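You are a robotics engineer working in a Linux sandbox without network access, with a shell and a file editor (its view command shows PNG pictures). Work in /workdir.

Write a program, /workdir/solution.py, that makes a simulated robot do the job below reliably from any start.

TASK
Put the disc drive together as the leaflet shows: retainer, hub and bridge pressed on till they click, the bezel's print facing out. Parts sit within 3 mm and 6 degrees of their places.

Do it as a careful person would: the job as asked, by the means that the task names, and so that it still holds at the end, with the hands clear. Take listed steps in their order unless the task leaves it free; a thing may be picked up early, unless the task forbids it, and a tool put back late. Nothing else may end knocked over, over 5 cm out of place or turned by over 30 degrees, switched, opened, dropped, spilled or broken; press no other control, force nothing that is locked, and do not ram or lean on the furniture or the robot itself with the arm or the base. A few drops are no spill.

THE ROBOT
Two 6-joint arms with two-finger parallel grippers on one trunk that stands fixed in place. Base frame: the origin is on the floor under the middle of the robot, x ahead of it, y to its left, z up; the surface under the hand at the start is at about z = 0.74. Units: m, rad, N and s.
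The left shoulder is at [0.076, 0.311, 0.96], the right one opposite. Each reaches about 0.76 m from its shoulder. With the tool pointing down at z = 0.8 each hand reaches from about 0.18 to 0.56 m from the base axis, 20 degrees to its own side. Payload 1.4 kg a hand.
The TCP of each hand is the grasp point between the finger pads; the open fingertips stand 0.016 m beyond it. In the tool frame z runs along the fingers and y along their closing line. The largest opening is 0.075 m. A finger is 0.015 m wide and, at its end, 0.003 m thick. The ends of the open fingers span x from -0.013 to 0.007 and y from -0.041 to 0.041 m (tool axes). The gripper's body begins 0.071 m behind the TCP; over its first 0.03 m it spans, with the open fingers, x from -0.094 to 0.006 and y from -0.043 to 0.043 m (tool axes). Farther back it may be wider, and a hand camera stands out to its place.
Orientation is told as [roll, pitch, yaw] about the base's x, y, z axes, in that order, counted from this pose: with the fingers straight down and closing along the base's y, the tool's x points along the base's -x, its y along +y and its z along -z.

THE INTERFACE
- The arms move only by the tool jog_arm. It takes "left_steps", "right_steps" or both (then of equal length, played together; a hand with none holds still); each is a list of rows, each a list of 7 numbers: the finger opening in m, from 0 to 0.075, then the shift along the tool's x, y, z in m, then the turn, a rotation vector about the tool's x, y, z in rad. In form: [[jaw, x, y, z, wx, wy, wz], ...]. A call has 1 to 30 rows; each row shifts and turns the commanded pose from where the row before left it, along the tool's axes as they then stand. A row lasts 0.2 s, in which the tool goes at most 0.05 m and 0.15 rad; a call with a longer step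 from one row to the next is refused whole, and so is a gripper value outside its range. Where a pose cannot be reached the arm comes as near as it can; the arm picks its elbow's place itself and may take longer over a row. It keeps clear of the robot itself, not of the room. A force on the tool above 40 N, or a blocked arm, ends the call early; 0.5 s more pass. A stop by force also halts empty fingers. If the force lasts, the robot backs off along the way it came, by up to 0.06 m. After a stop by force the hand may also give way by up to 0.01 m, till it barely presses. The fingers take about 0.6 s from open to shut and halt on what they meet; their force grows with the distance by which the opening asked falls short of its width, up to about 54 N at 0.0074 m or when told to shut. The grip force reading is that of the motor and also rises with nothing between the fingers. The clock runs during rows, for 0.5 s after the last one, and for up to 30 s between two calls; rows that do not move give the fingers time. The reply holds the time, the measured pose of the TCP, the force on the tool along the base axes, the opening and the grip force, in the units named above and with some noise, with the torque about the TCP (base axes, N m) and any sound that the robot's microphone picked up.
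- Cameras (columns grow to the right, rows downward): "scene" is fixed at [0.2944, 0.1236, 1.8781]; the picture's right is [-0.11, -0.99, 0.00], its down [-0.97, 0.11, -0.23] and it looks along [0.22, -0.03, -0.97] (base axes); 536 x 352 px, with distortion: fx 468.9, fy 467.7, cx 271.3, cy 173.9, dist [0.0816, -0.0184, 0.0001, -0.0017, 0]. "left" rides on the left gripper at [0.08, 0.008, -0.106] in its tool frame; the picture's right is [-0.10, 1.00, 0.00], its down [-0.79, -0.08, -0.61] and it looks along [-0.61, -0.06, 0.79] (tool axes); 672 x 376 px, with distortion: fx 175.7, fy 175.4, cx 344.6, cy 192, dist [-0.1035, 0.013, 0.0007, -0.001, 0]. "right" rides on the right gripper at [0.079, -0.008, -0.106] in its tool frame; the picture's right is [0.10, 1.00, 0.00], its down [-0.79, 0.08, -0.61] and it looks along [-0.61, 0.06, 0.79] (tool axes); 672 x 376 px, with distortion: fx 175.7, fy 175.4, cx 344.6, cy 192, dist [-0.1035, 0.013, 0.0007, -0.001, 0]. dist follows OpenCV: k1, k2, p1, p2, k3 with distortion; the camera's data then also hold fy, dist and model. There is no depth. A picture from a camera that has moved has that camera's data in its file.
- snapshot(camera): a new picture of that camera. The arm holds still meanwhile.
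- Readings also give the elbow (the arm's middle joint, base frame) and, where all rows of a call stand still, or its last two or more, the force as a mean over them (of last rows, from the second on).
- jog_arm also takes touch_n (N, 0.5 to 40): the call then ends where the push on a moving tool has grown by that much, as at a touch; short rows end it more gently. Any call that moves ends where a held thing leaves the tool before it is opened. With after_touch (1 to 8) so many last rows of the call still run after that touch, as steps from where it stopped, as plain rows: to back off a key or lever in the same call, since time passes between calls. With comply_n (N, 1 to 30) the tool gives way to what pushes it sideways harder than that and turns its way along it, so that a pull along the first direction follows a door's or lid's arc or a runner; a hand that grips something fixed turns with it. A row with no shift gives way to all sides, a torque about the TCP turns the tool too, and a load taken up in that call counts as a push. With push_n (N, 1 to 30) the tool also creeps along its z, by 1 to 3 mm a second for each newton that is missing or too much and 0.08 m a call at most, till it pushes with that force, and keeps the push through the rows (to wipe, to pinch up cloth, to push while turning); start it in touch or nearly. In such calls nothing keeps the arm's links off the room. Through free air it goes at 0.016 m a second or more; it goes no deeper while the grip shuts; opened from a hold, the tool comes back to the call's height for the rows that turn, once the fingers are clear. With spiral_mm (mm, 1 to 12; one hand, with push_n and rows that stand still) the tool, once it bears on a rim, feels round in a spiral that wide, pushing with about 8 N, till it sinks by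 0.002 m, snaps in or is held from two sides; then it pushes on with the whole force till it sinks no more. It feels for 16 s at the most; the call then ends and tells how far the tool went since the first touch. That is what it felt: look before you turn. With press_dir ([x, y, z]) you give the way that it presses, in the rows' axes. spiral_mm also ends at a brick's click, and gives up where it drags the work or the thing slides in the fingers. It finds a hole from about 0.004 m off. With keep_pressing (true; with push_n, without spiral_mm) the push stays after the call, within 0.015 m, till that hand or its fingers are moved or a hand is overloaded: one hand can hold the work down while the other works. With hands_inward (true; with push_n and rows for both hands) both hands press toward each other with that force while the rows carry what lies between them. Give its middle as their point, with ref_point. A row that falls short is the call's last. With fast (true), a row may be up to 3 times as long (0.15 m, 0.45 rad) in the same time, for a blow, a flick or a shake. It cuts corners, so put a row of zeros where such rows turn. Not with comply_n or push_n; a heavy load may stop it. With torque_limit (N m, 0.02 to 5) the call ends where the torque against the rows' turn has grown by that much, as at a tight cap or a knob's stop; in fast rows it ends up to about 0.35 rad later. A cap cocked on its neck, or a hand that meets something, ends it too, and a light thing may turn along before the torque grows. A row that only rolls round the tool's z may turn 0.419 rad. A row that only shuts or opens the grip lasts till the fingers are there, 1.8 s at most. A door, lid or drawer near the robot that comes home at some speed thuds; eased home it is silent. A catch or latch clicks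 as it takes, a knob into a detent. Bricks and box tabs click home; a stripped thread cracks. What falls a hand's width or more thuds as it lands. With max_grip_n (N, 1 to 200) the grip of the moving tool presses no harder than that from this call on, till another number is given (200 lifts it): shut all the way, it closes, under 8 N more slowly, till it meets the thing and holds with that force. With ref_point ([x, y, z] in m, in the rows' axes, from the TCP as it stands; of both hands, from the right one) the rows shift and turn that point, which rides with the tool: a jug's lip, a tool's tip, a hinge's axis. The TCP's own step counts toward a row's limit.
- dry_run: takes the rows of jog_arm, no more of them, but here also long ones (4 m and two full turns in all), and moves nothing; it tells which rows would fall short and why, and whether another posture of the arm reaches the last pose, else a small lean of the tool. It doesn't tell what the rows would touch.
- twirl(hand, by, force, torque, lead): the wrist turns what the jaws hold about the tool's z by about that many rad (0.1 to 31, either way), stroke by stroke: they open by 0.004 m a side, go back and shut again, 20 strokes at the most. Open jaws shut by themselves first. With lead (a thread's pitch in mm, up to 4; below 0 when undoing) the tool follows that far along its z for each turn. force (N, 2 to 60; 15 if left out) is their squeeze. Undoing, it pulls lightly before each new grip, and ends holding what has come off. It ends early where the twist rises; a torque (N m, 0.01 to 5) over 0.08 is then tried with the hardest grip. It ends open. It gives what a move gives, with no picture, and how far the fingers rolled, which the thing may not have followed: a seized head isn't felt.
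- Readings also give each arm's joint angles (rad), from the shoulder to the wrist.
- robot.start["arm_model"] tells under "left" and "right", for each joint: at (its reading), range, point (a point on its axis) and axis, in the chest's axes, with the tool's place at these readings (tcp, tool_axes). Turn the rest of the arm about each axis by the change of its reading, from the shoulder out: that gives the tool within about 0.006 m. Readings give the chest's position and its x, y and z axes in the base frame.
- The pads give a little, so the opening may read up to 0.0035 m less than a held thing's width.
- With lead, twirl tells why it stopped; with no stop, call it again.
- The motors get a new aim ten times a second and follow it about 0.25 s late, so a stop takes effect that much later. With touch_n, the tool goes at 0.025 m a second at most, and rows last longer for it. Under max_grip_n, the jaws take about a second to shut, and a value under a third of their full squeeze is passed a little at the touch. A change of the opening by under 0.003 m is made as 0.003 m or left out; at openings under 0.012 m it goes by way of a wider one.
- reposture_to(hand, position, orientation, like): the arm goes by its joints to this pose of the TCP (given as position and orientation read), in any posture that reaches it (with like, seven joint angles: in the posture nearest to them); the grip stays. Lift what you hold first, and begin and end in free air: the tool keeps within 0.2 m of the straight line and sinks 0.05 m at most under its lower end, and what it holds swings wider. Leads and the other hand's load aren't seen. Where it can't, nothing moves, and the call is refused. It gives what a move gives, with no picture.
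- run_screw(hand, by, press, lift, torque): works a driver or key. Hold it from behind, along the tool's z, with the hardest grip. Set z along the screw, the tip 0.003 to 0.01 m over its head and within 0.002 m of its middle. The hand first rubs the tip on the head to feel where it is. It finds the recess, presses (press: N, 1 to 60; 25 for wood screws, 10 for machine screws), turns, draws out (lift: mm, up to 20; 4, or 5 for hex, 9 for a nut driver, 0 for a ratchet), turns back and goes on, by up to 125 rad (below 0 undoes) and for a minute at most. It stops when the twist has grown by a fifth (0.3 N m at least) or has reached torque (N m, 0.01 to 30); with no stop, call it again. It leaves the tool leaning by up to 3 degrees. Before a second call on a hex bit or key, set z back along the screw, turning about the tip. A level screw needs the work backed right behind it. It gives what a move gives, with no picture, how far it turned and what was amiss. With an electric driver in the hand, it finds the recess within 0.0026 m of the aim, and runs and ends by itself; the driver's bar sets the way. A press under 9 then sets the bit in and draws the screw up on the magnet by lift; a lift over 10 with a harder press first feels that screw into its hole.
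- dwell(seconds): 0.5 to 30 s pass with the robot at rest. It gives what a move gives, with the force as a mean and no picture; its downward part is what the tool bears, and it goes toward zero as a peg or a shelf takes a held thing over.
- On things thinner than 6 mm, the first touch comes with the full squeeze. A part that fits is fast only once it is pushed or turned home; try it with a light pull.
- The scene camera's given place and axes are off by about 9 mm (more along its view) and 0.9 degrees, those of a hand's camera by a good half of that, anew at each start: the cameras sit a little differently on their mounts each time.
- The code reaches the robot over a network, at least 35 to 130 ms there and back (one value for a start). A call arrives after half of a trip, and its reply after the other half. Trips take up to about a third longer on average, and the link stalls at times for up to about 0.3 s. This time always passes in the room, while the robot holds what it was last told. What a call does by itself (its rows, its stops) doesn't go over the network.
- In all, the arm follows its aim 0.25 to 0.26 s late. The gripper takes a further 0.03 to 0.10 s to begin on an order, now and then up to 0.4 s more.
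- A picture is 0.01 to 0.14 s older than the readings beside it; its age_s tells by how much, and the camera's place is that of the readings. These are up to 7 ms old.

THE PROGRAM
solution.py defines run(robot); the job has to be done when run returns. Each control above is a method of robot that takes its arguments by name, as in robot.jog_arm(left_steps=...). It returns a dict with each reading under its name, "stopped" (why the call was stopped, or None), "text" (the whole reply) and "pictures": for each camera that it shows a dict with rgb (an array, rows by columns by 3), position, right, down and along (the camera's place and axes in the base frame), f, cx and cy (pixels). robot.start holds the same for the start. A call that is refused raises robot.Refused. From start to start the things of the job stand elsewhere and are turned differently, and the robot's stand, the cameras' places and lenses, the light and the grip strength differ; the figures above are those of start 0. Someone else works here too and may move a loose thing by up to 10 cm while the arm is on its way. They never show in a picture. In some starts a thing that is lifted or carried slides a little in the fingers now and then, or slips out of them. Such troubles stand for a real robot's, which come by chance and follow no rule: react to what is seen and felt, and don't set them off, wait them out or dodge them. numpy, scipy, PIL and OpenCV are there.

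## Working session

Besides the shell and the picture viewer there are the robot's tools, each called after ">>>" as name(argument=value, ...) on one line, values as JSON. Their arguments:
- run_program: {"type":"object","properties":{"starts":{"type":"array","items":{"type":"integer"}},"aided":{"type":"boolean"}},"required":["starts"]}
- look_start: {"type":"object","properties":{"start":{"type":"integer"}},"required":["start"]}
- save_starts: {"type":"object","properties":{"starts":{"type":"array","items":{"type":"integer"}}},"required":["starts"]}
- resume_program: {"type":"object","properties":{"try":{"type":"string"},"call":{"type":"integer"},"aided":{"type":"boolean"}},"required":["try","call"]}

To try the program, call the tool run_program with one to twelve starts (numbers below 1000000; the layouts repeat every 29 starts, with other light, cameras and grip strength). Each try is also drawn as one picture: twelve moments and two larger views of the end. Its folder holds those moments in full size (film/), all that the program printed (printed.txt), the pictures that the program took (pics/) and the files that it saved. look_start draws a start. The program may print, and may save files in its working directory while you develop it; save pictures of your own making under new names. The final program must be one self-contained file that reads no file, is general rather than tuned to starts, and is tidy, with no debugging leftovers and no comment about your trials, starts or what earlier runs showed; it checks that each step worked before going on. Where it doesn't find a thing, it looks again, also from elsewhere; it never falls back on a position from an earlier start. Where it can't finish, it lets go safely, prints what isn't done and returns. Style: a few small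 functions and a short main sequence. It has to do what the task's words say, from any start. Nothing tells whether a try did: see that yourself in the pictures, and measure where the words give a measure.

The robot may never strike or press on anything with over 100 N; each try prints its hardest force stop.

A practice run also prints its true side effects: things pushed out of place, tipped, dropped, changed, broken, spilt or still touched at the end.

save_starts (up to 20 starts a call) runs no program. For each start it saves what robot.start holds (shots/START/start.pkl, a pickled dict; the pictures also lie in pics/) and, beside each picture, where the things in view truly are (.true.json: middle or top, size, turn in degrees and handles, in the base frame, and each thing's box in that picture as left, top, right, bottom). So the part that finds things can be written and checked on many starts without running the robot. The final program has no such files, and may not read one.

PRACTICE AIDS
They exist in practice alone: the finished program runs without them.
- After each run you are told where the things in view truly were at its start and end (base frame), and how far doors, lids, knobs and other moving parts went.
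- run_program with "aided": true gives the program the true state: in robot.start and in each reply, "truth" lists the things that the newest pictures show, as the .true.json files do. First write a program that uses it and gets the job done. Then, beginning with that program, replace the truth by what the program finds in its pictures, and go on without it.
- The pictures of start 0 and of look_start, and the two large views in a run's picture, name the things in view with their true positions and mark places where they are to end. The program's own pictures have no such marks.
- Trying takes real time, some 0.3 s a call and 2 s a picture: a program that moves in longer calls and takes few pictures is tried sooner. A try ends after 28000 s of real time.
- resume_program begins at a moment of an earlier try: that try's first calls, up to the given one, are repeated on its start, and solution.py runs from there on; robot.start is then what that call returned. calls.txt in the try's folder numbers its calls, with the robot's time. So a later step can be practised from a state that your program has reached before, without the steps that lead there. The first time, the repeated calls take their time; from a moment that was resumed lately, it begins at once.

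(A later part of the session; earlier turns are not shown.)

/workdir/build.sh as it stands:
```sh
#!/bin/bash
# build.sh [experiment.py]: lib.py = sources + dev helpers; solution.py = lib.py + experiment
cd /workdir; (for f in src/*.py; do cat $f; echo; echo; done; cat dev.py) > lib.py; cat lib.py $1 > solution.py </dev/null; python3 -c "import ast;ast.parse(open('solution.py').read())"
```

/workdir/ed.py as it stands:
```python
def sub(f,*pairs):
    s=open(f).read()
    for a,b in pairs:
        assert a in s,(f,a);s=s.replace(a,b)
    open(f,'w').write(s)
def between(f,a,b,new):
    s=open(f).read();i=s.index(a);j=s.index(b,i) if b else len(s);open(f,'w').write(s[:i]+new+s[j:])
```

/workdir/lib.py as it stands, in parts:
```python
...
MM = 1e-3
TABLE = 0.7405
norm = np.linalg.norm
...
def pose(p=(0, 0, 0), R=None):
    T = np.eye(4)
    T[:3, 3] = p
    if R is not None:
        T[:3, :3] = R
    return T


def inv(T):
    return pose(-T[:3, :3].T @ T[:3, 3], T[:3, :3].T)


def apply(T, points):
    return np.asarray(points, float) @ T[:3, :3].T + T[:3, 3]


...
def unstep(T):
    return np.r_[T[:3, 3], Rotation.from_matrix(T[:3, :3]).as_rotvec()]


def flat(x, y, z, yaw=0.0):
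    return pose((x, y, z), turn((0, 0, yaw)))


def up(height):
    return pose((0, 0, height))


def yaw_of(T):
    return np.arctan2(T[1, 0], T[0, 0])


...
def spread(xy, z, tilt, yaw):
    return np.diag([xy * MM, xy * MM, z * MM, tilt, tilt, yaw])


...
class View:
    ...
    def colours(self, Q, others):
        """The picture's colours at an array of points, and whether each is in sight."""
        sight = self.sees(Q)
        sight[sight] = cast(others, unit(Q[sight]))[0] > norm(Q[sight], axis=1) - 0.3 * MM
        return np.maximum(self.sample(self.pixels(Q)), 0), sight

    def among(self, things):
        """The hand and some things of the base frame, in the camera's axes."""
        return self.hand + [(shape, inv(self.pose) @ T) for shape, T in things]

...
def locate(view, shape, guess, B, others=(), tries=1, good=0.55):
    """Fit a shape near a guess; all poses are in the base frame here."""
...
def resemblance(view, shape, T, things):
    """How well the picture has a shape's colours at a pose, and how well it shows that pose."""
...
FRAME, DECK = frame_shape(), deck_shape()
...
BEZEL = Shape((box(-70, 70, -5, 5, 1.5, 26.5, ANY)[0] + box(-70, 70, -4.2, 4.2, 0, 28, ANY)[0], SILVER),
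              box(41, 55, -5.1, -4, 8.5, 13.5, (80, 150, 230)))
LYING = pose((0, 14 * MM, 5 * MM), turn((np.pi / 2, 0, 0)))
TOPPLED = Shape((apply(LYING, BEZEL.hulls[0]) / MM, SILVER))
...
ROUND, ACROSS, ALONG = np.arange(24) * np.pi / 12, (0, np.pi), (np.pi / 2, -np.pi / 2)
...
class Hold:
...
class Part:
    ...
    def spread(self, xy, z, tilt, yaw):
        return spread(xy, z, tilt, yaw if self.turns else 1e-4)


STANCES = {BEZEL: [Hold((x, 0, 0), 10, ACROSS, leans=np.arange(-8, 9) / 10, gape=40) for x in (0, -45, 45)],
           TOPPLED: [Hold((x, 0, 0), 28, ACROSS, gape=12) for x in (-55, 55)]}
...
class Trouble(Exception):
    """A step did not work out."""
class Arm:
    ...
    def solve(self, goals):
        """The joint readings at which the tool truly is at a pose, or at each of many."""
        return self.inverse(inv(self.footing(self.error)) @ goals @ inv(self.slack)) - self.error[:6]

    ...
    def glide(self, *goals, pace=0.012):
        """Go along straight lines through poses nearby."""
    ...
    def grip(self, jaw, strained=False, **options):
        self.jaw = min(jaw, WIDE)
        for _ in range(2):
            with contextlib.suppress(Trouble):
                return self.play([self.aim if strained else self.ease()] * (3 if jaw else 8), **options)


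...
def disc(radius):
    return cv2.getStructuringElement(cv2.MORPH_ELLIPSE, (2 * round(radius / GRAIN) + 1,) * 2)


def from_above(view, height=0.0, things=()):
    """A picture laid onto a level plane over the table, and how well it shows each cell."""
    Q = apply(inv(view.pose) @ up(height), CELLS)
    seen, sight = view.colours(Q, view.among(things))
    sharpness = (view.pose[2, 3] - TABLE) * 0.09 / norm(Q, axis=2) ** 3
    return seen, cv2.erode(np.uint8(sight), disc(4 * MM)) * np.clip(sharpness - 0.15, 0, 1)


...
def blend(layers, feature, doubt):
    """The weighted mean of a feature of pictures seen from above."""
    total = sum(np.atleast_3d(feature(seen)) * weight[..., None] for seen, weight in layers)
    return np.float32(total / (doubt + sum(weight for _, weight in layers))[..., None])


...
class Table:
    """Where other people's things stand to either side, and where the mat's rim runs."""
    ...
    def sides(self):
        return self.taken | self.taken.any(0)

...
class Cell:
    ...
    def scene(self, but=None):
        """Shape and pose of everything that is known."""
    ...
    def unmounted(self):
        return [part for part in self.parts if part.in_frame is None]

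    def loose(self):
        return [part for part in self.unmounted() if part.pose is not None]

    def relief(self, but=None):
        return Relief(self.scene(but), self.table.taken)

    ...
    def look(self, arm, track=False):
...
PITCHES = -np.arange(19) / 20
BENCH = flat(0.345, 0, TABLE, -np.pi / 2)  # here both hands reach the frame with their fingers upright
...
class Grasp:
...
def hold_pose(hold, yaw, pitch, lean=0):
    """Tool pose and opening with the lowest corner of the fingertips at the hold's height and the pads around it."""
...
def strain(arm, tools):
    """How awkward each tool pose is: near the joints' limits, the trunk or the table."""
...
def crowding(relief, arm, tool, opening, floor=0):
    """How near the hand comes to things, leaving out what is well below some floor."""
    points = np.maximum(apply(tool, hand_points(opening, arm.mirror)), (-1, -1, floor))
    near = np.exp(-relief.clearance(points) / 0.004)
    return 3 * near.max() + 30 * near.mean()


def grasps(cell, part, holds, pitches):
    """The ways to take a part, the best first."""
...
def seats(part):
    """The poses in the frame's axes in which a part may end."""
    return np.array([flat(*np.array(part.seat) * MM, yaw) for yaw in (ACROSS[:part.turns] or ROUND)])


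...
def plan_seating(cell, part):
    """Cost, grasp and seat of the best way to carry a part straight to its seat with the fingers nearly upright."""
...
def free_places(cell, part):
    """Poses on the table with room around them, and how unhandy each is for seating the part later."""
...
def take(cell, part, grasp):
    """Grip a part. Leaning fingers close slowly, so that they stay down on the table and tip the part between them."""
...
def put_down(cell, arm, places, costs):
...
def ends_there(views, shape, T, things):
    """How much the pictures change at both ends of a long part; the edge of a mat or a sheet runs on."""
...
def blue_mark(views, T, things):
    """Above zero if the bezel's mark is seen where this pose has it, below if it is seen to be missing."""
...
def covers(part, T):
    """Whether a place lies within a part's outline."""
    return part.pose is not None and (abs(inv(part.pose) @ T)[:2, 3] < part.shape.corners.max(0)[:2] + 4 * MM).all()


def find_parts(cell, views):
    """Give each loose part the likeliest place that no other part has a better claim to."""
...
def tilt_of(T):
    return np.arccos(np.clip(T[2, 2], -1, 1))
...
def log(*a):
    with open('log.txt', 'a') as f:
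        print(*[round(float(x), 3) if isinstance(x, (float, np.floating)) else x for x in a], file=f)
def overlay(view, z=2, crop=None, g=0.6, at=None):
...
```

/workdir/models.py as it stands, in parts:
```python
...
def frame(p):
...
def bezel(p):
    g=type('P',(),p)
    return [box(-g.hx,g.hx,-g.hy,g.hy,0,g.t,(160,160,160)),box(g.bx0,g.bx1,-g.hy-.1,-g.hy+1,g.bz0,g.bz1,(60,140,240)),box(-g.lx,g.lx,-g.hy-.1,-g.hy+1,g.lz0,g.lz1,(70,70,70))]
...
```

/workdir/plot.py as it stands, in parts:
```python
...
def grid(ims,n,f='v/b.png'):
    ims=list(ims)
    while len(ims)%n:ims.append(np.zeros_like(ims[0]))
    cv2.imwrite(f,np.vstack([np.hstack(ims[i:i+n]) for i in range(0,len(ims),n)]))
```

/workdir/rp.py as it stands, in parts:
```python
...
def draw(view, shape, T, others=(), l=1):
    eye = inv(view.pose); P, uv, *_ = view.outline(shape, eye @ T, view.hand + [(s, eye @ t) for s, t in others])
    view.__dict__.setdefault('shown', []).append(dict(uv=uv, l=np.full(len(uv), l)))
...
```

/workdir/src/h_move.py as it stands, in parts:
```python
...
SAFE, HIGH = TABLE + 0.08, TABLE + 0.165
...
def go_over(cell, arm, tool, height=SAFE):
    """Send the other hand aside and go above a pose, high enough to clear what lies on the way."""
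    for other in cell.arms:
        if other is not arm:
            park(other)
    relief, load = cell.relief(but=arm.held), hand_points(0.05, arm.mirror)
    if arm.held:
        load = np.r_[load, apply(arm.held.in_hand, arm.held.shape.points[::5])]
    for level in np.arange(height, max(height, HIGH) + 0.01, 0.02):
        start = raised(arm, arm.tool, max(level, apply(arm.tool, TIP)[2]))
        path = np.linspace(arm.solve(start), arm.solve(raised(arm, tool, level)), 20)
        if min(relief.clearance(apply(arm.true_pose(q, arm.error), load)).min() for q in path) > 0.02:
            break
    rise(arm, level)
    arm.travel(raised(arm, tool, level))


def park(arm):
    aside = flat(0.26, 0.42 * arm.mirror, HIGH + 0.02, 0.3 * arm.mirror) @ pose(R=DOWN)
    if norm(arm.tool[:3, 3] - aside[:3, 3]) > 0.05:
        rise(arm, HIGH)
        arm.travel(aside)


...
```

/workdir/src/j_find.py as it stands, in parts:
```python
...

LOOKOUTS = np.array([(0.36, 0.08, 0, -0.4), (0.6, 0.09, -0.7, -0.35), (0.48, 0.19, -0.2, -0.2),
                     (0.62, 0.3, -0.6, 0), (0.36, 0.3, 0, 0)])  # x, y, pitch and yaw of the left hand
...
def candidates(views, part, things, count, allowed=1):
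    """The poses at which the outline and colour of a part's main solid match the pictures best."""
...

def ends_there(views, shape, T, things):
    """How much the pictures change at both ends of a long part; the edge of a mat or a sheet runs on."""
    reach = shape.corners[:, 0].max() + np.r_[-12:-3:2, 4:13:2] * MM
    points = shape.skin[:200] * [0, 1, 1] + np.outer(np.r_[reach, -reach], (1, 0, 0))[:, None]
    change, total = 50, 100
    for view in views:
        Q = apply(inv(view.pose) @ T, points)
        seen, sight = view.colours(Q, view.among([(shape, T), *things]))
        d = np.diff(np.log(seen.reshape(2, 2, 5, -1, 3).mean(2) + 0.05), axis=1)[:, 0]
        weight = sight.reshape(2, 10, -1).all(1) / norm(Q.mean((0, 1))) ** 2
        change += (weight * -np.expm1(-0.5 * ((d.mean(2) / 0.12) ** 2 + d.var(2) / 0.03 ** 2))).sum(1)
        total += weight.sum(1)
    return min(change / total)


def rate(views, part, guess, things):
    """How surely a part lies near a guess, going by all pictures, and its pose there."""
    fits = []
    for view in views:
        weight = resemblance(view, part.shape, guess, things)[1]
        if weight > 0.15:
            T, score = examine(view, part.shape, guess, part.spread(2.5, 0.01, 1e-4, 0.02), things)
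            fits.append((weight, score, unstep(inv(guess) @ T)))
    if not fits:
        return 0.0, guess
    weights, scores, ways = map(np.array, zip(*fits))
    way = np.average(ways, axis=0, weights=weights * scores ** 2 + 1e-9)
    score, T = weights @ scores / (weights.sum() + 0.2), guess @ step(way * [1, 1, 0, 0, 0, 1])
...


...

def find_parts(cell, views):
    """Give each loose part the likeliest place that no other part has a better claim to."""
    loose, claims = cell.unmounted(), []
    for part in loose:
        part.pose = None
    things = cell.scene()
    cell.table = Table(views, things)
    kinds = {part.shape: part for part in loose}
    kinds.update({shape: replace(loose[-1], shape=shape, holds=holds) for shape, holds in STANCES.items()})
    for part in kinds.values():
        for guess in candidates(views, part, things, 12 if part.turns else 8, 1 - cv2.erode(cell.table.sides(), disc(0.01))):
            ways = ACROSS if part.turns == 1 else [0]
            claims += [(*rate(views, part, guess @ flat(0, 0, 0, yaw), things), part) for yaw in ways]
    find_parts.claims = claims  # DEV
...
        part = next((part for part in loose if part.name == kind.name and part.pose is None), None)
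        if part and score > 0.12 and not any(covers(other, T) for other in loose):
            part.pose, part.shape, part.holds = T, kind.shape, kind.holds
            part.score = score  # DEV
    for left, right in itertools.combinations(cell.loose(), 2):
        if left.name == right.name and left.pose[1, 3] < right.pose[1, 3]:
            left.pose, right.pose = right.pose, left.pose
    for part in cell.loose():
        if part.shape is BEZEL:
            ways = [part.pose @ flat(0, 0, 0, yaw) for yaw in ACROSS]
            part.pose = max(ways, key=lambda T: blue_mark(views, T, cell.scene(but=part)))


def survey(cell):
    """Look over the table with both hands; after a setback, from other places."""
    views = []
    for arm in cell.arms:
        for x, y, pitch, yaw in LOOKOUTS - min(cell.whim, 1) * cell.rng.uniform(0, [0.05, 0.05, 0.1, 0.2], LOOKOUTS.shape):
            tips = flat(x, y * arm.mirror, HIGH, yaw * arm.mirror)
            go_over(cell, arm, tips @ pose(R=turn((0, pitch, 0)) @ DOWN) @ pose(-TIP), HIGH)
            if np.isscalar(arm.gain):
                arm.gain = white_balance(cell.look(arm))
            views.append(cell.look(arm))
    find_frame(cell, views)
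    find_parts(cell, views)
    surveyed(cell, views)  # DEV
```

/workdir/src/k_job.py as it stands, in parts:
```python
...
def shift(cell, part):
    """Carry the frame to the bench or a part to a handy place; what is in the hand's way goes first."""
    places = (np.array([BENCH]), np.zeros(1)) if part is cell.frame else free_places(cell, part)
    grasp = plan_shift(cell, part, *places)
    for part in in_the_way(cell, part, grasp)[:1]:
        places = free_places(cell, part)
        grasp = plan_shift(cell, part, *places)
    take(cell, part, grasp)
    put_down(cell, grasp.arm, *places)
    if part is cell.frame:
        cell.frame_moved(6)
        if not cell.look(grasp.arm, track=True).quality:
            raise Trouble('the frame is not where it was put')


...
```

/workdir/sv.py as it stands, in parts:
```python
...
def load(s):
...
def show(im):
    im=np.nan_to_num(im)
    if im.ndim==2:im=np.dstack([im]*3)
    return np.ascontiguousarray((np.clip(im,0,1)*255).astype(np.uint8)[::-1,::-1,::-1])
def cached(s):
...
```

```bash
cd /workdir && cat > src/j_stand.py <<'E'
# ---------------------------------------------------------------- standing a toppled bezel up

MEETING = TABLE + 0.12
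FLIPS = [np.diag([x, y, x * y, 1.0]) for x in (1, -1) for y in (1, -1)]


def plan_meeting(cell, giver, taker, in_hand):
    """A place in the air where one hand holds the bezel upright, and the other hand's lookout and grasp."""
    draws = cell.rng.uniform([0.3, -0.2, -np.pi], [0.55, 0.2, np.pi], (3000, 3))
    places, hold = np.array([flat(x, y, MEETING, yaw) for x, y, yaw in draws]), Hold((0, 0, 6), 10, ACROSS, False, gape=26)
    giving = sum(strain(giver, places @ up(height) @ inv(in_hand)) for height in (0, 0.1))
    aside, plans = pose((0, 0.09 * np.sign(in_hand[2, 1]), 0)), []
    for yaw, pitch in itertools.product(ACROSS, PITCHES[::3]):
        tool, opening = hold_pose(hold, yaw, pitch)
        costs = giving + sum(strain(taker, places @ T @ tool) for T in (aside, up(0), up(0.04))) - pitch
        place = places[costs.argmin()]
        plans.append((place, place @ aside @ tool, Grasp(taker, hold, tool, opening, 0, costs.min())))
    return min(plans, key=lambda plan: plan[2].cost)


def present(cell, giver, taker, in_hand):
    """Hold the bezel up before the other hand's camera; returns that hand's grasp and how the bezel is flipped."""
    place, lookout, grasp = plan_meeting(cell, giver, taker, in_hand)
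    for arm, tool in (giver, place @ inv(in_hand)), (taker, lookout):
        go_over(cell, arm, tool, HIGH + 0.03)
        arm.glide(tool)
    view, own = cell.look(taker), cell.look(giver)
    T, quality, _ = locate(view, BEZEL, place, spread(12, 12, 0.05, 0.05), tries=12)
    blue_mark.seen = []  # DEV
    votes = [blue_mark([view], T @ flip, []) + blue_mark([own], giver.tool @ in_hand @ flip, []) for flip in FLIPS]
    log('PRESENT', grasp.cost, place[:2, 3], yaw_of(place), quality, unstep(inv(place) @ T) * 1e3, np.array(votes), blue_mark.seen)  # DEV
    if quality < 0.25 or max(votes) <= 0:
        raise Trouble('the print on the bezel is not to be seen')
    giver.glide(place @ inv(T) @ giver.tool)
    return place, grasp, FLIPS[np.argmax(votes)]


def stand_up(cell, giver):
    """Roll the bezel upright in the air and hand it over; returns the arm that holds it then."""
    part, taker = giver.held, next(arm for arm in cell.arms if arm is not giver)
    giver.held, in_hand = replace(part), part.in_hand @ LYING
    part.shape, part.holds, part.pose = BEZEL, STANCES[BEZEL], None
    for _ in range(3):
        place, grasp, flip = present(cell, giver, taker, in_hand)
        if flip is FLIPS[0]:
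            part.pose = place
            take(cell, part, grasp)
            giver.held = None
            giver.grip(0.05)
            giver.glide(giver.tool @ up(-0.05))
            park(taker)
            return taker
        in_hand = in_hand @ flip
    raise Trouble('the bezel does not come upright')
E
python3 - <<'E'
import ed
ed.sub('src/h_move.py',("        if other is not arm:\n","        if other is not arm and not other.held:\n"),("np.arange(height, max(height, HIGH) + 0.01, 0.02)","np.arange(height, HIGH + 0.11, 0.02)"))
ed.sub('src/k_job.py',("    take(cell, part, grasp)\n    put_down(","    take(cell, part, grasp)\n    if part.shape is TOPPLED:\n        return put_down(cell, stand_up(cell, grasp.arm), *free_places(cell, part))\n    put_down("))
E
sleep 120; cat v/o1.txt v/o2.txt
```

```text
58 up 0.34 (0.09) lying 0.00 (0.03)  2 0
59 up 0.35 (0.19) lying 0.11 (0.13)  3 0
60 up 0.39 (0.03) lying 0.00 (0.09)  2 0
61 up 0.36 (0.04) lying 0.00 (0.07)  0 0
62 up 0.20 (0.05) lying 0.00 (0.05)  7 4
63 up 0.41 (0.06) lying 0.00 (0.14)  1 0
64 up 0.33 (0.04) lying 0.00 (0.15)  0 0
65 up 0.25 (0.09) lying 0.00 (0.19)  7 0
66 up 0.28 (0.09) lying 0.00 (0.17)  2 0
73 up 0.38 (0.10) lying 0.00 (0.04)  2 0
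74 up 0.28 (0.06) lying 0.00 (0.10)  2 0
75 up 0.25 (0.03) lying 0.00 (0.06)  1 1
76 up 0.36 (0.04) lying 0.14 (0.03)  2 0
77 up 0.38 (0.06) lying 0.00 (0.06)  2 0
78 up 0.24 (0.02) lying 0.00 (0.02)  2 0
79 up 0.37 (0.07) lying 0.14 (0.06)  1 0
80 up 0.42 (0.03) lying 0.00 (0.07)  4 0
81 up 0.19 (0.02) lying 0.00 (0.02)  3 1
```

```bash
cd /workdir && tail -n +10 v/o1.txt v/o2.txt; ./build.sh; cat > t.py <<'E'
from sv import *
from rp import draw
import sys
ims=[]
for s in map(int,sys.argv[2:]):
    c,V,tr=cached(s);find_parts(c,V);t=[t for t in tr if 'bezel' in t['name']][0];p=c.parts[-1]
    pickle.dump([(sc,T,k.name,k.shape is TOPPLED) for sc,T,k in find_parts.claims],open(f'v/claims{s}.pkl','wb'))
    sc,T,k=max([(sc,T,k) for sc,T,k in find_parts.claims if k.name=='bezel' and (norm(T[:2,3]-t['centre'][:2])>0.03) and not any(covers(o,T) for o in c.parts[:-1])],key=lambda x:x[0])
    print(s,sc,T[:2,3],yaw_of(T),k.shape is TOPPLED,ends_there(V,k.shape,T,[]))
    v=max(V,key=lambda v:resemblance(v,k.shape,T,[])[1]);v.shown=[];draw(v,k.shape,T);ims.append(overlay(v,2.5,(500,400)))
cv2.imwrite(f'v/c{sys.argv[1]}.png',np.hstack(ims))
E
export OMP_NUM_THREADS=1; python3 t.py 1 59 63 64 & python3 t.py 2 65 66 85; wait; python3 -c "
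import cv2,numpy as np;cv2.imwrite('v/b.png',np.vstack([cv2.imread(f'v/c{i}.png') for i in (1,2)]))"
```

```text
==> v/o1.txt <==
67 up 0.49 (0.04) lying 0.09 (0.04)  5 0
68 up 0.30 (0.11) lying 0.00 (0.08)  5 0
69 up 0.34 (0.05) lying 0.00 (0.10)  4 0
70 up 0.49 (0.06) lying 0.00 (0.10)  2 0
71 up 0.27 (0.08) lying 0.00 (0.07)  3 0

==> v/o2.txt <==
82 up 0.00 (0.14) lying 0.15 (0.13) TOPPLED 4 85
83 up 0.21 (0.03) lying 0.00 (0.09)  2 0
84 up 0.29 (0.06) lying 0.00 (0.03)  0 0
85 up 0.20 (0.03) lying 0.00 (0.03)  1 0
86 up 0.44 (0.03) lying 0.00 (0.04)  1 0
65 0.1890799601549199 [0.38 0.21] 1.5784598396175493 True 0.6688849780979778
66 0.17179415260126008 [0.38 0.03] -1.5705275486330386 True 0.6442262342936842
85 0.03006062171246987 [0.73 0.08] -1.5536172846053353 True 0.10278586305609701
59 0.18912335409291056 [0.38 0.29] 1.5672985888614979 False 0.8540358526507753
63 0.14105835646718115 [ 0.23 -0.1 ] 3.134384049056714 True 0.7330921395458452
64 0.147424840152887 [0.73 0.34] -1.5809993188192413 True 0.7311181278447071
```

View /workdir/v/b.png

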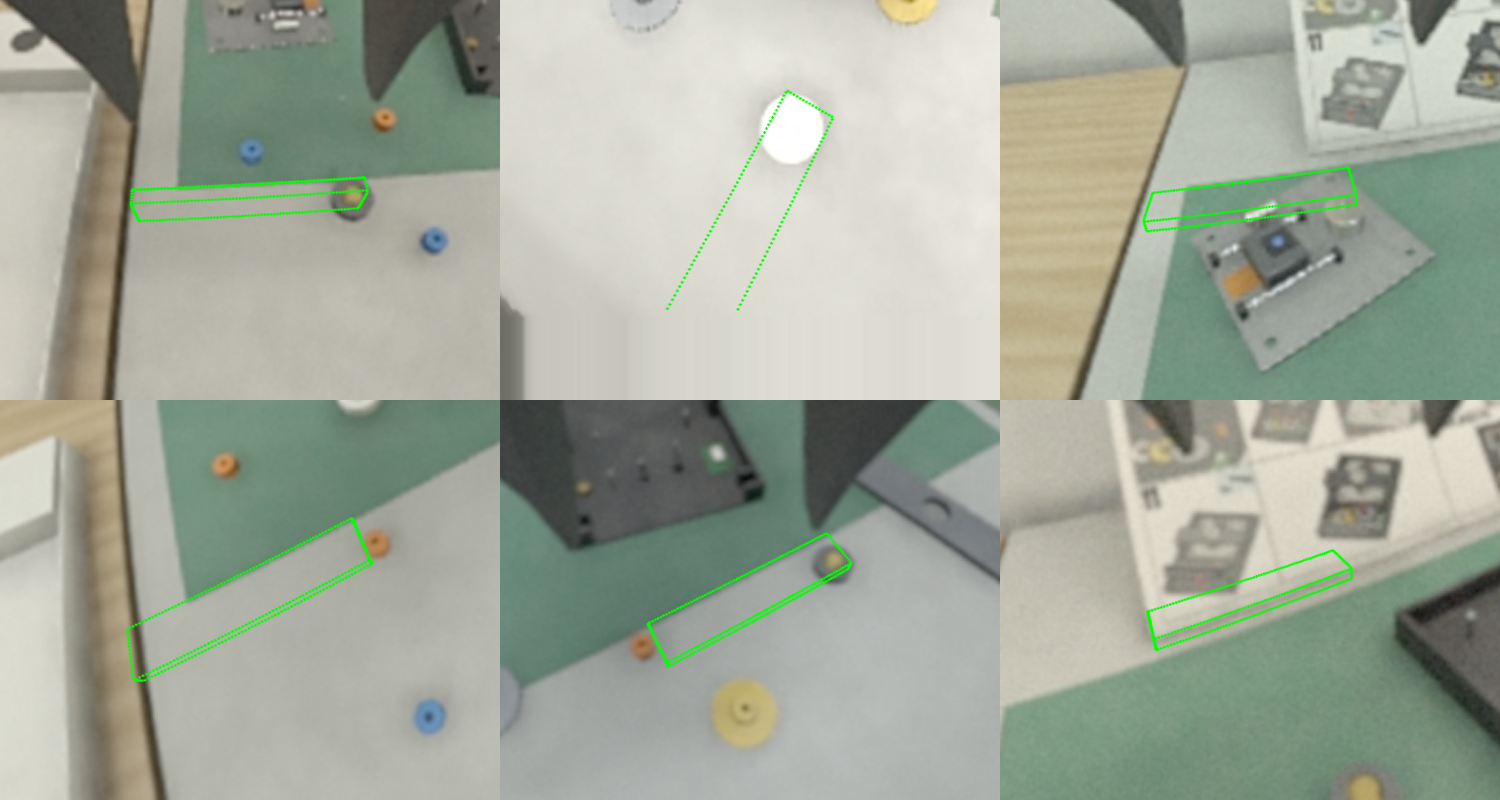

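```bash
cd /workdir && python3 - <<'E'
import ed
ed.between('src/j_find.py',"def find_parts","def survey",'''def claim_places(cell, views, kinds):
    """Give each part of these kinds the likeliest place that no other part has a better claim to."""
    things, allowed, claims = cell.scene(), 1 - cv2.erode(cell.table.sides(), disc(0.01)), []
    for kind in kinds:
        for guess in candidates(views, kind, things, 12 if kind.turns else 8, allowed):
            ways = ACROSS if kind.shape in (DECK, BEZEL) else [0]
            claims += [(*rate(views, kind, guess @ flat(0, 0, 0, yaw), things), kind) for yaw in ways]
    claim_places.claims = claims  # DEV
    for score, T, kind in sorted(claims, key=lambda claim: -claim[0]):
        part = next((part for part in cell.parts if part.name == kind.name and part.pose is None), None)
        if part and score > 0.12 and not any(covers(other, T) for other in cell.loose()):
            part.pose, part.shape, part.holds = T, kind.shape, kind.holds
            part.score = score  # DEV


def find_parts(cell, views):
    """Find the loose parts; the bezel, which looks much like the table, comes last."""
    *others, bezel = cell.unmounted()
    for part in *others, bezel:
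        part.pose = None
    cell.table = Table(views, cell.scene())
    claim_places(cell, views, {part.name: part for part in others}.values())
    for left, right in itertools.combinations(cell.loose(), 2):
        if left.name == right.name and left.pose[1, 3] < right.pose[1, 3]:
            left.pose, right.pose = right.pose, left.pose
    claim_places(cell, views, [replace(bezel, shape=shape, holds=holds) for shape, holds in STANCES.items()])
    if bezel.pose is not None and bezel.shape is BEZEL:
        ways = [bezel.pose @ flat(0, 0, 0, yaw) for yaw in ACROSS]
        bezel.pose = max(ways, key=lambda T: blue_mark(views, T, cell.scene(but=bezel)))


''')
ed.sub('src/j_find.py',("""        seen, sight = view.colours(Q, view.among([(shape, T), *things]))
""","""        seen, sight = view.colours(Q, view.among([(shape, T)]))
        sight &= view.colours(2 * Q, view.among(things))[1]
"""))
E
./build.sh; cat >> sv.py <<'E'
def others(s):
    """survey with all but the bezel found"""
    c,V,tr=cached(s);f=f'v/others{s}.pkl'
    if not os.path.exists(f):
        c.table=Table(V,c.scene());claim_places(c,V,{p.name:p for p in c.parts[:-1]}.values())
        pickle.dump(([p.pose for p in c.parts],c.table.taken,c.table.rim),open(f,'wb'))
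    poses,c.table.taken,c.table.rim=pickle.load(open(f,'rb'))
    for p,T in zip(c.parts,poses):p.pose=T
    L=pickle.load(open('layouts.pkl','rb'))[s%29]
    return c,V,[t for t in L if 'bezel' in t['name']][0]
E
cat > t2.py <<'E'
from sv import *
import sys
for s in map(int,sys.argv[1:]):
    c,V,t=others(s);p=c.parts[-1]
    claim_places(c,V,[replace(p,shape=shape,holds=holds) for shape,holds in STANCES.items()])
    def best(shape,near):
        return max([sc for sc,T,k in claim_places.claims if k.shape is shape and (norm(T[:2,3]-t['centre'][:2])<0.03)==near and not any(covers(o,T) for o in c.parts[:-1])]+[0])
    print(s,'up %.2f (%.2f) lying %.2f (%.2f)'%(best(BEZEL,True),best(BEZEL,False),best(TOPPLED,True),best(TOPPLED,False)),'TOPPLED'*(p.shape is TOPPLED),None if p.pose is None else round(norm(p.pose[:2,3]-t['centre'][:2])*1e3),flush=True)
E
cat > t.py <<'E'
from sv import *
ims=[]
for s in 82,111:
    c,V,t=others(s);p=replace(c.parts[-1],shape=TOPPLED);G=flat(*t['centre'][:2],TABLE,np.radians(t['yaw']));th=c.scene()
    sc,T=rate(V,p,G,th);print(s,sc,unstep(inv(G)@T)*1e3,ends_there(V,TOPPLED,T,th))
    for v in V:
        w=resemblance(v,TOPPLED,T,th)[1]
        if w>0.15:
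            v.shown=[];F,q,_=locate(v,TOPPLED,T,p.spread(2.5,.01,1e-4,.02),th);print('  ',round(w,2),round(q,2),resemblance(v,TOPPLED,F,th)[0],unstep(inv(T)@F)*1e3);ims.append(overlay(v,3,(380,420)))
grid(ims,4)
E
python3 t.py
```

```text
82 0.13410623842973882 [2.01 1.36 0.   0.   0.   7.3 ] 0.3098676387285629
   0.26 0.59 0.9485649503667757 [ 3.12  2.19 -0.   -0.    0.    4.55]
   0.17 0.66 0.9383476629209858 [ 1.04  0.41 -0.   -0.    0.    8.41]
   0.27 0.63 0.9567780823982757 [-1.78  0.94 -0.   -0.    0.   -8.07]
   0.46 0.37 0.9429486557882476 [ 1.56  0.24  0.   -0.   -0.   -1.68]
   0.4 0.59 0.899010737781501 [ 0.73 -0.95 -0.    0.   -0.    4.36]
   0.81 0.57 0.9120346614419661 [ 3.04 -1.24 -0.    0.   -0.    5.57]
   0.26 0.59 0.9627766385203043 [-1.26 -0.42 -0.   -0.    0.   -1.92]
111 0.11194840132956949 [2.63 2.47 0.   0.   0.   9.44] 0.265992568222841
   0.25 0.56 0.971244251831633 [ 3.1  -0.85  0.   -0.    0.   14.89]
   0.16 0.52 0.958349844345821 [-0.85  5.35 -0.   -0.    0.   21.39]
   0.26 0.67 0.9472934106561186 [-1.52  0.68 -0.   -0.    0.   -8.46]
   0.55 0.41 0.9278062893248181 [ 3.39  0.74  0.   -0.   -0.    0.68]
   0.42 0.52 0.9036957047652404 [ 1.03 -0.58 -0.    0.    0.   -6.87]
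   0.79 0.59 0.9179179968626853 [ 4.08 -0.64 -0.    0.   -0.    5.1 ]
   0.25 0.6 0.9518380529789519 [-1.32 -1.29 -0.   -0.    0.   -0.79]
```

View /workdir/v/b.png

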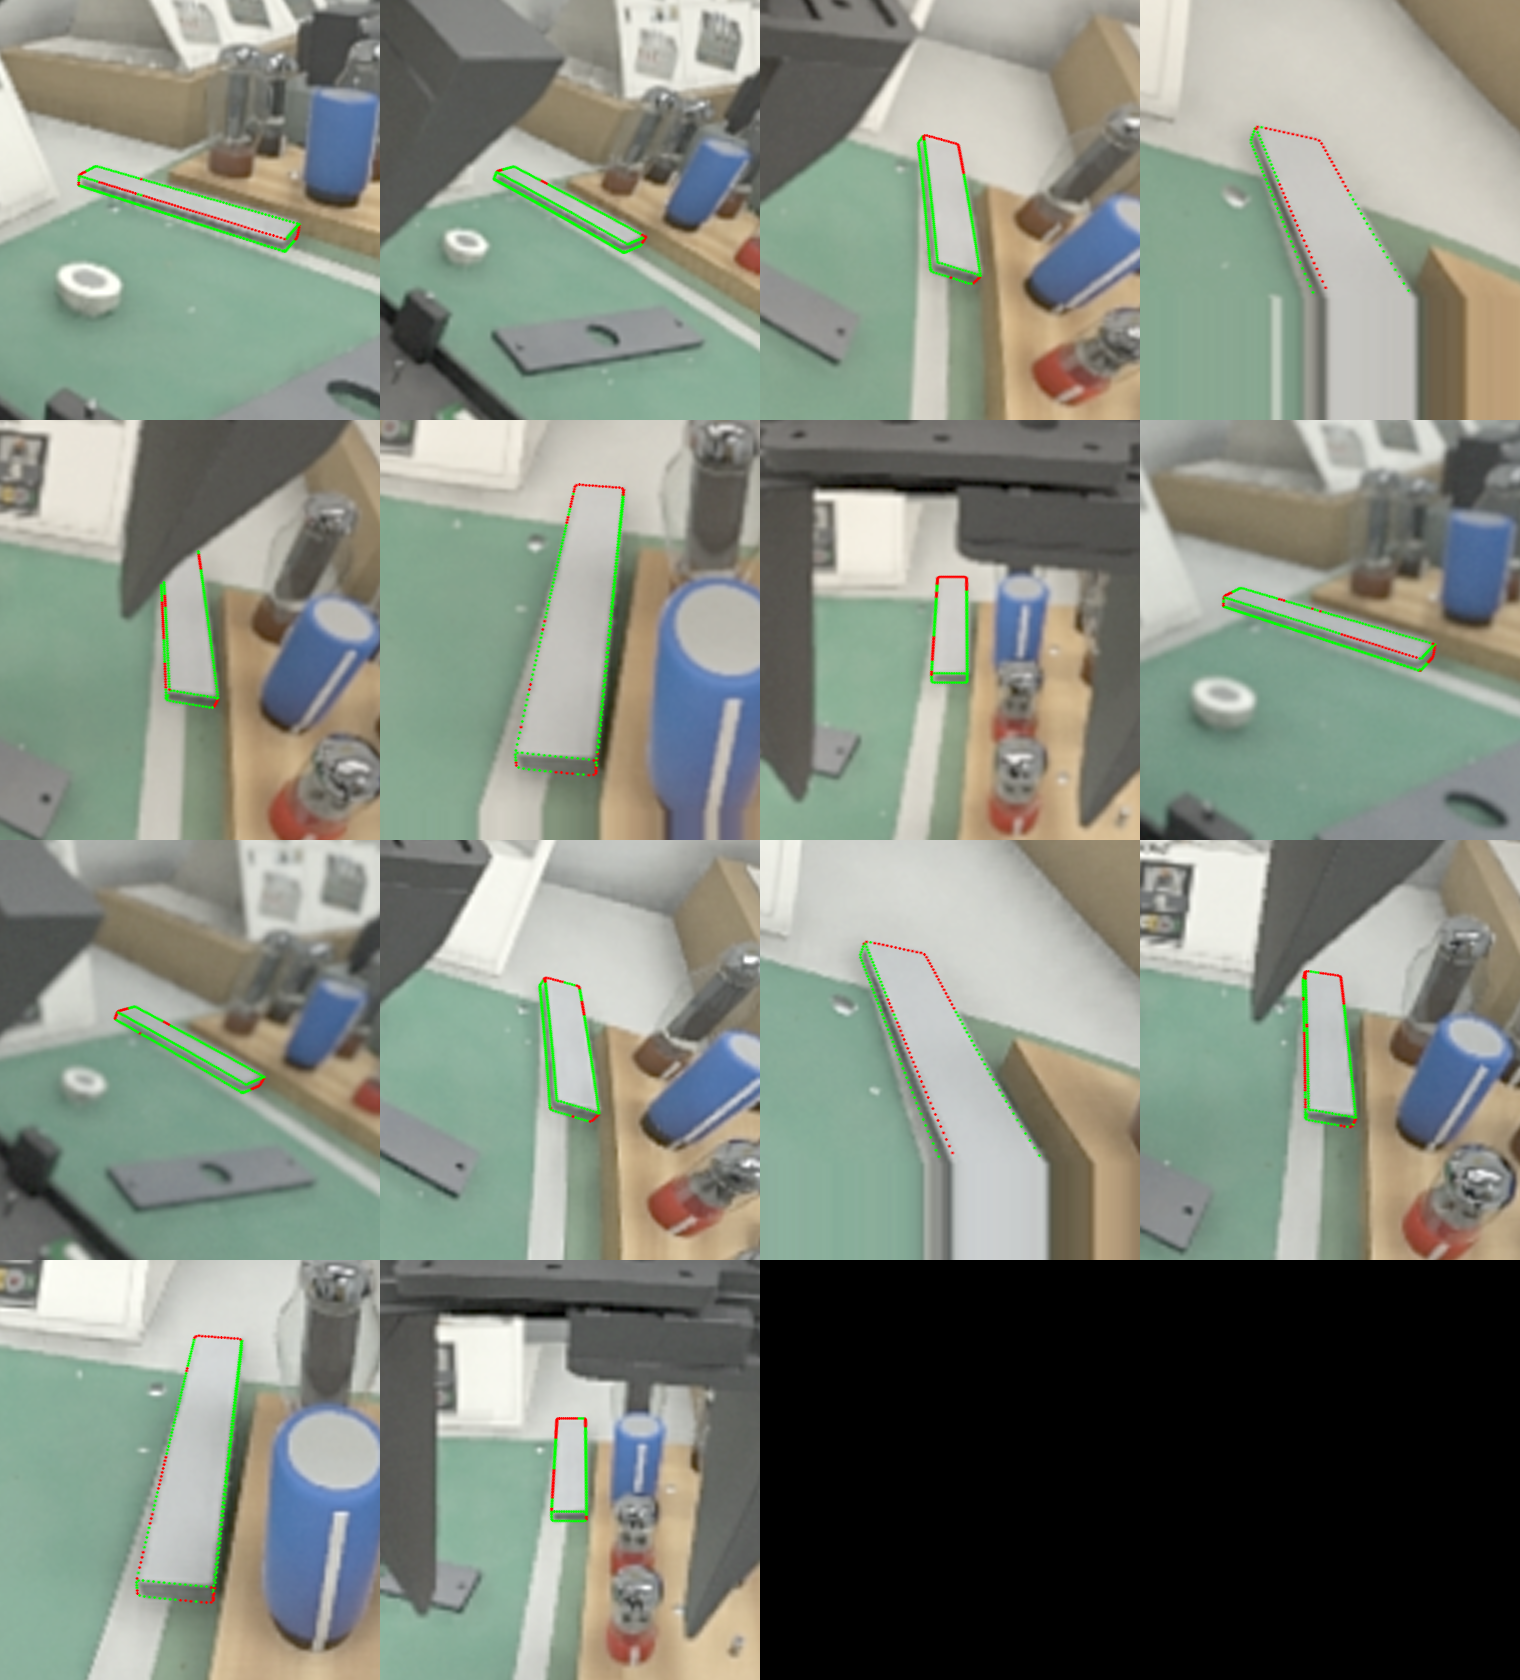

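```bash
cd /workdir; cat > t.py <<'E'
from sv import *
import sys
def stands(views,shape,T,things):
    out=[]
    for ax in 0,1:
        e=np.eye(3)[ax];m=shape.hulls[0][:,ax].max()
        reach=m+(np.r_[-12:-3:2,4:13:2] if ax==0 else np.r_[-7:-2,4:9])*MM
        points=shape.skin[:200]*(1-e)+np.outer(np.r_[reach,-reach],e)[:,None]
        change,total=np.full((3,2),50.),100
        for view in views:
            Q=apply(inv(view.pose)@T,points)
            seen,sight=view.colours(Q,view.among([(shape,T)]));sight&=view.colours(2*Q,view.among(things))[1]
            d=np.diff(np.log(seen.reshape(2,2,5,-1,3).mean(2)+0.05),axis=1)[:,0]
            weight=sight.reshape(2,10,-1).all(1)/norm(Q.mean((0,1)))**2
            for i,(a,b) in enumerate([(.12,.03),(.12,.015),(.2,.015)]):change[i]+=(weight*-np.expm1(-.5*((d.mean(2)/a)**2+d.var(2)/b**2))).sum(1)
            total+=weight.sum(1)
        out.append(change/total)
    return np.array(out)
lib.ends_there=lambda *a:1
for s in map(int,sys.argv[1:]):
    c,V,t=others(s);p=c.parts[-1];th=c.scene()
    claim_places(c,V,[replace(p,shape=shape,holds=holds) for shape,holds in STANCES.items()])
    pickle.dump([(sc,T,k.shape is TOPPLED,norm(T[:2,3]-t['centre'][:2]),any(covers(o,T) for o in c.parts[:-1]),stands(V,k.shape,T,th)) for sc,T,k in claim_places.claims if sc>0.12],open(f'v/bz{s}.pkl','wb'))
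E
export OMP_NUM_THREADS=1; (python3 t.py $(seq 58 72) > v/o1.txt &  python3 t.py 111 $(seq 73 86) > v/o2.txt; wait)
```

```text
Still running in the background as job /tmp/bash_jobs.1000/9f83d944ee3d (pid 10627).
```

```bash
cd /workdir && cat > t.py <<'E'
import pickle,numpy as np
np.set_printoptions(precision=2,suppress=True,linewidth=200)
S=[*range(58,87),111];D={s:[c for c in pickle.load(open(f'v/bz{s}.pkl','rb')) if not c[4]] for s in S}
def ev(name,f,show=0):
    tr,fa=[],[]
    for s in S:
        ly=s%29==24
        a=max((c for c in D[s] if c[3]<.02 and c[2]==ly),key=lambda c:f(c[0],c[5]));b=max((c for c in D[s] if c[3]>.08 or c[2]!=ly),key=lambda c:f(c[0],c[5]))
        tr.append(f(a[0],a[5]));fa.append(f(b[0],b[5]))
        if show and (tr[-1]/fa[-1]<show or fa[-1]>.1):print(s,round(a[0],2),a[5][:,1].ravel(),round(tr[-1],2),'|',round(b[0],2),b[5][:,1].ravel(),round(fa[-1],2),b[1][:2,3],b[2],round(b[3],2))
    tr,fa=np.array(tr),np.array(fa);print(name,np.sort(tr)[:4],np.sort(fa)[-4:],np.sort(tr/fa)[:5])
for i in range(3):
    ev(f'ends{i}',lambda s,m:s*m[0,i].min())
    ev(f'min4{i}',lambda s,m:s*m[:,i].min())
    ev(f'sqrt{i}',lambda s,m:s*np.sqrt(m[0,i].min()*m[1,i].min()))
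    ev(f'prod{i}',lambda s,m:s*m[0,i].min()*m[1,i].min())
    ev(f'cap{i}',lambda s,m:s*min(.6,m[:,i].min()))
ev('',lambda s,m:s*m[:,1].min(),3)
E
python3 t.py
```

```text
Traceback (most recent call last):
  File "/workdir/t.py", line 3, in <module>
    S=[*range(58,87),111];D={s:[c for c in pickle.load(open(f'v/bz{s}.pkl','rb')) if not c[4]] for s in S}
                                                       ~~~~^^^^^^^^^^^^^^^^^^^^^
FileNotFoundError: [Errno 2] No such file or directory: 'v/bz72.pkl'
```

```bash
cd /workdir && tail -4 /tmp/bash_jobs.1000/9f83d944ee3d/stderr; ls runs/*_start72; sed -i 's/S=\[\*range(58,87),111\]/S=[*range(58,72),*range(73,87),111]/' t.py; python3 t.py
```

```text
  File "/workdir/sv.py", line 10, in load
    st,out=pickle.load(open(sorted(glob.glob(f'runs/*_start{s}/survey.pkl'))[-1],'rb'));f=Fake();c=Cell(f,st);views=[];truth={}
                            ~~~~~~~~~~~~~~~~~~~~~~~~~~~~~~~~~~~~~~~~~~~~~~~~^^^^
IndexError: list index out of range
ends0 [0.13 0.15 0.19 0.2 ] [0.13 0.14 0.14 0.17] [1.44 2.06 2.51 2.71 2.83]
min40 [0.13 0.15 0.15 0.16] [0.08 0.1  0.14 0.14] [2.22 2.28 2.35 2.76 2.77]
sqrt0 [0.18 0.19 0.19 0.22] [0.11 0.11 0.14 0.17] [1.79 2.04 2.04 2.19 2.42]
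prod0 [0.09 0.1  0.11 0.11] [0.05 0.06 0.09 0.09] [2.25 2.63 2.78 3.43 4.09]
cap0 [0.13 0.15 0.15 0.16] [0.08 0.1  0.13 0.14] [1.91 2.22 2.23 2.59 2.76]
ends1 [0.22 0.22 0.22 0.23] [0.13 0.16 0.16 0.18] [1.54 2.27 2.48 2.57 2.73]
min41 [0.21 0.22 0.22 0.23] [0.09 0.12 0.15 0.16] [2.25 2.46 2.86 3.11 3.4 ]
sqrt1 [0.22 0.24 0.25 0.26] [0.13 0.13 0.15 0.19] [1.99 2.12 2.13 2.13 2.19]
prod1 [0.15 0.16 0.17 0.18] [0.06 0.09 0.11 0.12] [2.64 2.86 3.37 3.5  3.61]
cap1 [0.16 0.18 0.21 0.22] [0.09 0.12 0.13 0.16] [1.66 2.08 2.23 2.63 2.93]
ends2 [0.17 0.18 0.2  0.21] [0.13 0.13 0.15 0.17] [1.39 2.04 2.5  2.7  2.83]
min42 [0.17 0.18 0.19 0.2 ] [0.07 0.1  0.11 0.15] [2.25 2.94 2.99 3.17 3.25]
sqrt2 [0.2  0.21 0.22 0.22] [0.12 0.12 0.12 0.18] [1.96 1.99 2.05 2.14 2.2 ]
prod2 [0.11 0.12 0.15 0.15] [0.05 0.06 0.08 0.11] [2.63 3.05 3.19 3.71 3.83]
cap2 [0.16 0.17 0.18 0.18] [0.07 0.1  0.11 0.15] [1.73 2.21 2.77 2.94 3.25]
59 0.42 [0.89 0.97 0.91 0.84] 0.35 | 0.2 [0.65 0.61 0.95 0.73] 0.12 [ 0.68 -0.2 ] True 0.03
76 0.48 [0.84 0.84 0.76 0.83] 0.36 | 0.22 [0.79 0.72 0.69 0.68] 0.15 [ 0.32 -0.17] True 0.0
79 0.43 [0.9  0.97 0.93 0.81] 0.35 | 0.29 [0.62 0.54 0.91 0.76] 0.16 [ 0.69 -0.21] True 0.03
 [0.21 0.22 0.22 0.23] [0.09 0.12 0.15 0.16] [2.25 2.46 2.86 3.11 3.4 ]ls: cannot access 'runs/*_start72': No such file or directory
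```

```bash
cd /workdir && python3 - <<'E'
import ed
ed.between('src/j_find.py',"def ends_there","    change, total",'''def stands_out(views, shape, T, things, axis):
    """How much the pictures change at both ends, or both sides, of a long part; the edge of a mat or a sheet runs on."""
    way = np.eye(3)[axis]
    reach = shape.corners[:, axis].max() + (np.r_[-7:-2, 4:9] if axis else np.r_[-12:-3:2, 4:13:2]) * MM
    points = shape.skin[:200] * (1 - way) + np.outer(np.r_[reach, -reach], way)[:, None]
''')
ed.sub('src/j_find.py',("d.var(2) / 0.03 ** 2","d.var(2) / 0.015 ** 2"),
("    return score * (ends_there(views, part.shape, T, things) if part.shape in STANCES else 1), T","""    if part.shape in STANCES and score > SEEN:
        score *= min(stands_out(views, part.shape, T, things, axis) for axis in (0, 1))
    return score, T"""),("score > 0.12 and","score > SEEN and"),("LOOKOUTS = np","SEEN = 0.12  # the least score of a part that counts as found\nLOOKOUTS = np"))
E
./build.sh; cat > t.py <<'E'
from sv import *
for s in 82,111:
    c,V,t=others(s);p=c.parts[-1];p.shape,p.holds=TOPPLED,STANCES[TOPPLED];p.pose=flat(*t['centre'][:2],TABLE,np.radians(t['yaw']))
    for o in c.parts[:-1]:o.in_frame=seats(o)[0]
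    c.frame.pose=BENCH
    G=grasps(c,p,p.holds,PITCHES)
    for h in p.holds:
        for g in [g for g in G if g.hold is h][:3]:print(g.arm.side,h.point,np.pi-tilt_of(g.tool),yaw_of(g.tool),g.cost,g.arm.solve(p.pose@g.tool),crowding(c.relief(p),g.arm,p.pose@g.tool,g.opening))
    print(plan_seating(c,p)[0])
im=show(blend([from_above(v) for v in V],lambda x:x,0.01)*(1-0.4*c.table.taken[...,None]*np.array([0,1,1])));cv2.imwrite('v/b.png',cv2.resize(im[:250,280:],None,fx=3,fy=3))
for giver,taker in [c.arms[::-1]]:
  for x in -55,55:
    for pitch in 0,-.5,-.9:
        for F in FLIPS:
            ih=inv(hold_pose(Hold((x,0,0),28),0,pitch)[0])@LYING@F
            place,look,g=plan_meeting(c,giver,taker,ih)
            if F[0,0]>0:print(x,pitch,np.diag(F)[:3],round(g.cost,2),place[:2,3],round(yaw_of(place),2),giver.solve(place@inv(ih)),taker.solve(place@g.tool),round(np.pi-tilt_of(g.tool),2))
E
python3 t.py
```

```text
right (-55, 0, 0) 0.5 3.141592653589793 14.372143973312545 [ 0.05  1.05  1.19  0.47  1.58 -0.01] 13.347786091637472
right (-55, 0, 0) 0.4500000000000002 3.141592653589793 14.409228328611475 [ 0.05  1.09  1.08  0.58  1.59 -0.01] 13.24307472882355
right (-55, 0, 0) 0.5499999999999998 3.141592653589793 14.482139127896998 [ 0.05  1.    1.29  0.36  1.58 -0.01] 13.40157310180558
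right (55, 0, 0) 0.7999999999999998 3.141592653589793 10.331460553183948 [0.05 1.33 0.76 0.31 1.58 0.  ] 7.529127779524421
right (55, 0, 0) 0.8499999999999996 3.141592653589793 10.778965645228995 [0.05 1.28 0.9  0.18 1.58 0.  ] 7.884739020992907
right (55, 0, 0) 0.8999999999999999 3.141592653589793 11.271588441160674 [0.05 1.24 1.01 0.05 1.58 0.  ] 8.186284114784954
inf
right (-55, 0, 0) 0.5 3.141592653589793 14.434351785369723 [ 0.04  1.04  1.2   0.47  1.58 -0.01] 13.422434277846108
right (-55, 0, 0) 0.4500000000000002 3.141592653589793 14.469629771883437 [ 0.05  1.09  1.09  0.58  1.59 -0.01] 13.317041415248532
right (-55, 0, 0) 0.5499999999999998 3.141592653589793 14.559547436359786 [ 0.04  1.    1.3   0.36  1.58 -0.01] 13.478363504095407
right (55, 0, 0) 0.7999999999999998 3.141592653589793 10.7479109059799 [ 0.05  1.32  0.77  0.31  1.58 -0.  ] 7.937394874391992
right (55, 0, 0) 0.8499999999999996 3.141592653589793 11.196914063047359 [ 0.05  1.27  0.91  0.17  1.58 -0.  ] 8.291335044387688
right (55, 0, 0) 0.8999999999999999 3.141592653589793 11.793074731729881 [ 0.05  1.24  1.02  0.05  1.58 -0.  ] 8.683571580591565
inf
-55 0 [1. 1. 1.] 0.57 [0.37 0.19] 2.84 [ 0.85  0.99  1.95 -1.31  1.17 -1.55] [0.32 0.49 1.61 1.09 1.54 0.01] 0.0
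-55 0 [ 1. -1. -1.] 0.59 [0.37 0.19] -0.01 [ 0.81  1.11  1.83 -1.32  0.84  1.59] [0.29 0.47 1.64 1.08 1.54 0.26] 0.0
-55 -0.5 [1. 1. 1.] 0.51 [0.32 0.19] 2.79 [ 0.78  0.99  1.96 -1.33  0.66 -1.55] [ 0.36  0.3   1.88  1.01  1.54 -0.01] 0.0
-55 -0.5 [ 1. -1. -1.] 0.74 [0.42 0.2 ] -0.44 [ 1.09  1.1   1.86 -1.33  2.05  1.59] [ 0.26  0.5   1.58  0.97  1.51 -0.19] 0.15
-55 -0.9 [1. 1. 1.] 0.54 [0.35 0.16] 2.63 [ 0.61  1.06  1.78 -1.24  0.25 -1.52] [ 0.42  0.45  1.68  1.07  1.54 -0.12] 0.0
-55 -0.9 [ 1. -1. -1.] 0.66 [0.43 0.19] -0.26 [ 1.14  1.1   1.86 -1.33  2.33  1.59] [ 0.27  0.56  1.49  1.    1.54 -0.  ] 0.15
55 0 [1. 1. 1.] 0.65 [0.41 0.2 ] 2.9 [ 1.    0.98  1.97 -1.33  1.27 -1.55] [ 0.26  0.49  1.6   0.96  1.54 -0.  ] 0.15
55 0 [ 1. -1. -1.] 0.54 [0.34 0.2 ] -0.09 [ 0.7   1.22  1.53 -1.13  0.82  1.59] [0.29 0.38 1.78 1.04 1.54 0.19] 0.0
55 -0.5 [1. 1. 1.] 0.61 [0.37 0.2 ] 2.75 [ 0.95  0.98  1.97 -1.34  0.87 -1.55] [ 0.3   0.49  1.62  1.09  1.54 -0.1 ] 0.0
55 -0.5 [ 1. -1. -1.] 0.56 [0.34 0.19] -0.02 [ 0.81  1.11  1.85 -1.33  1.36  1.59] [0.31 0.37 1.78 1.04 1.54 0.27] 0.0
55 -0.9 [1. 1. 1.] 0.5 [0.32 0.19] 2.79 [ 0.88  1.02  1.89 -1.3   0.35 -1.54] [ 0.37  0.33  1.84  1.02  1.54 -0.  ] 0.0
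55 -0.9 [ 1. -1. -1.] 0.63 [0.37 0.18] -0.31 [ 1.02  1.1   1.87 -1.33  2.25  1.59] [ 0.32  0.51  1.58  1.1   1.54 -0.01] 0.0
```

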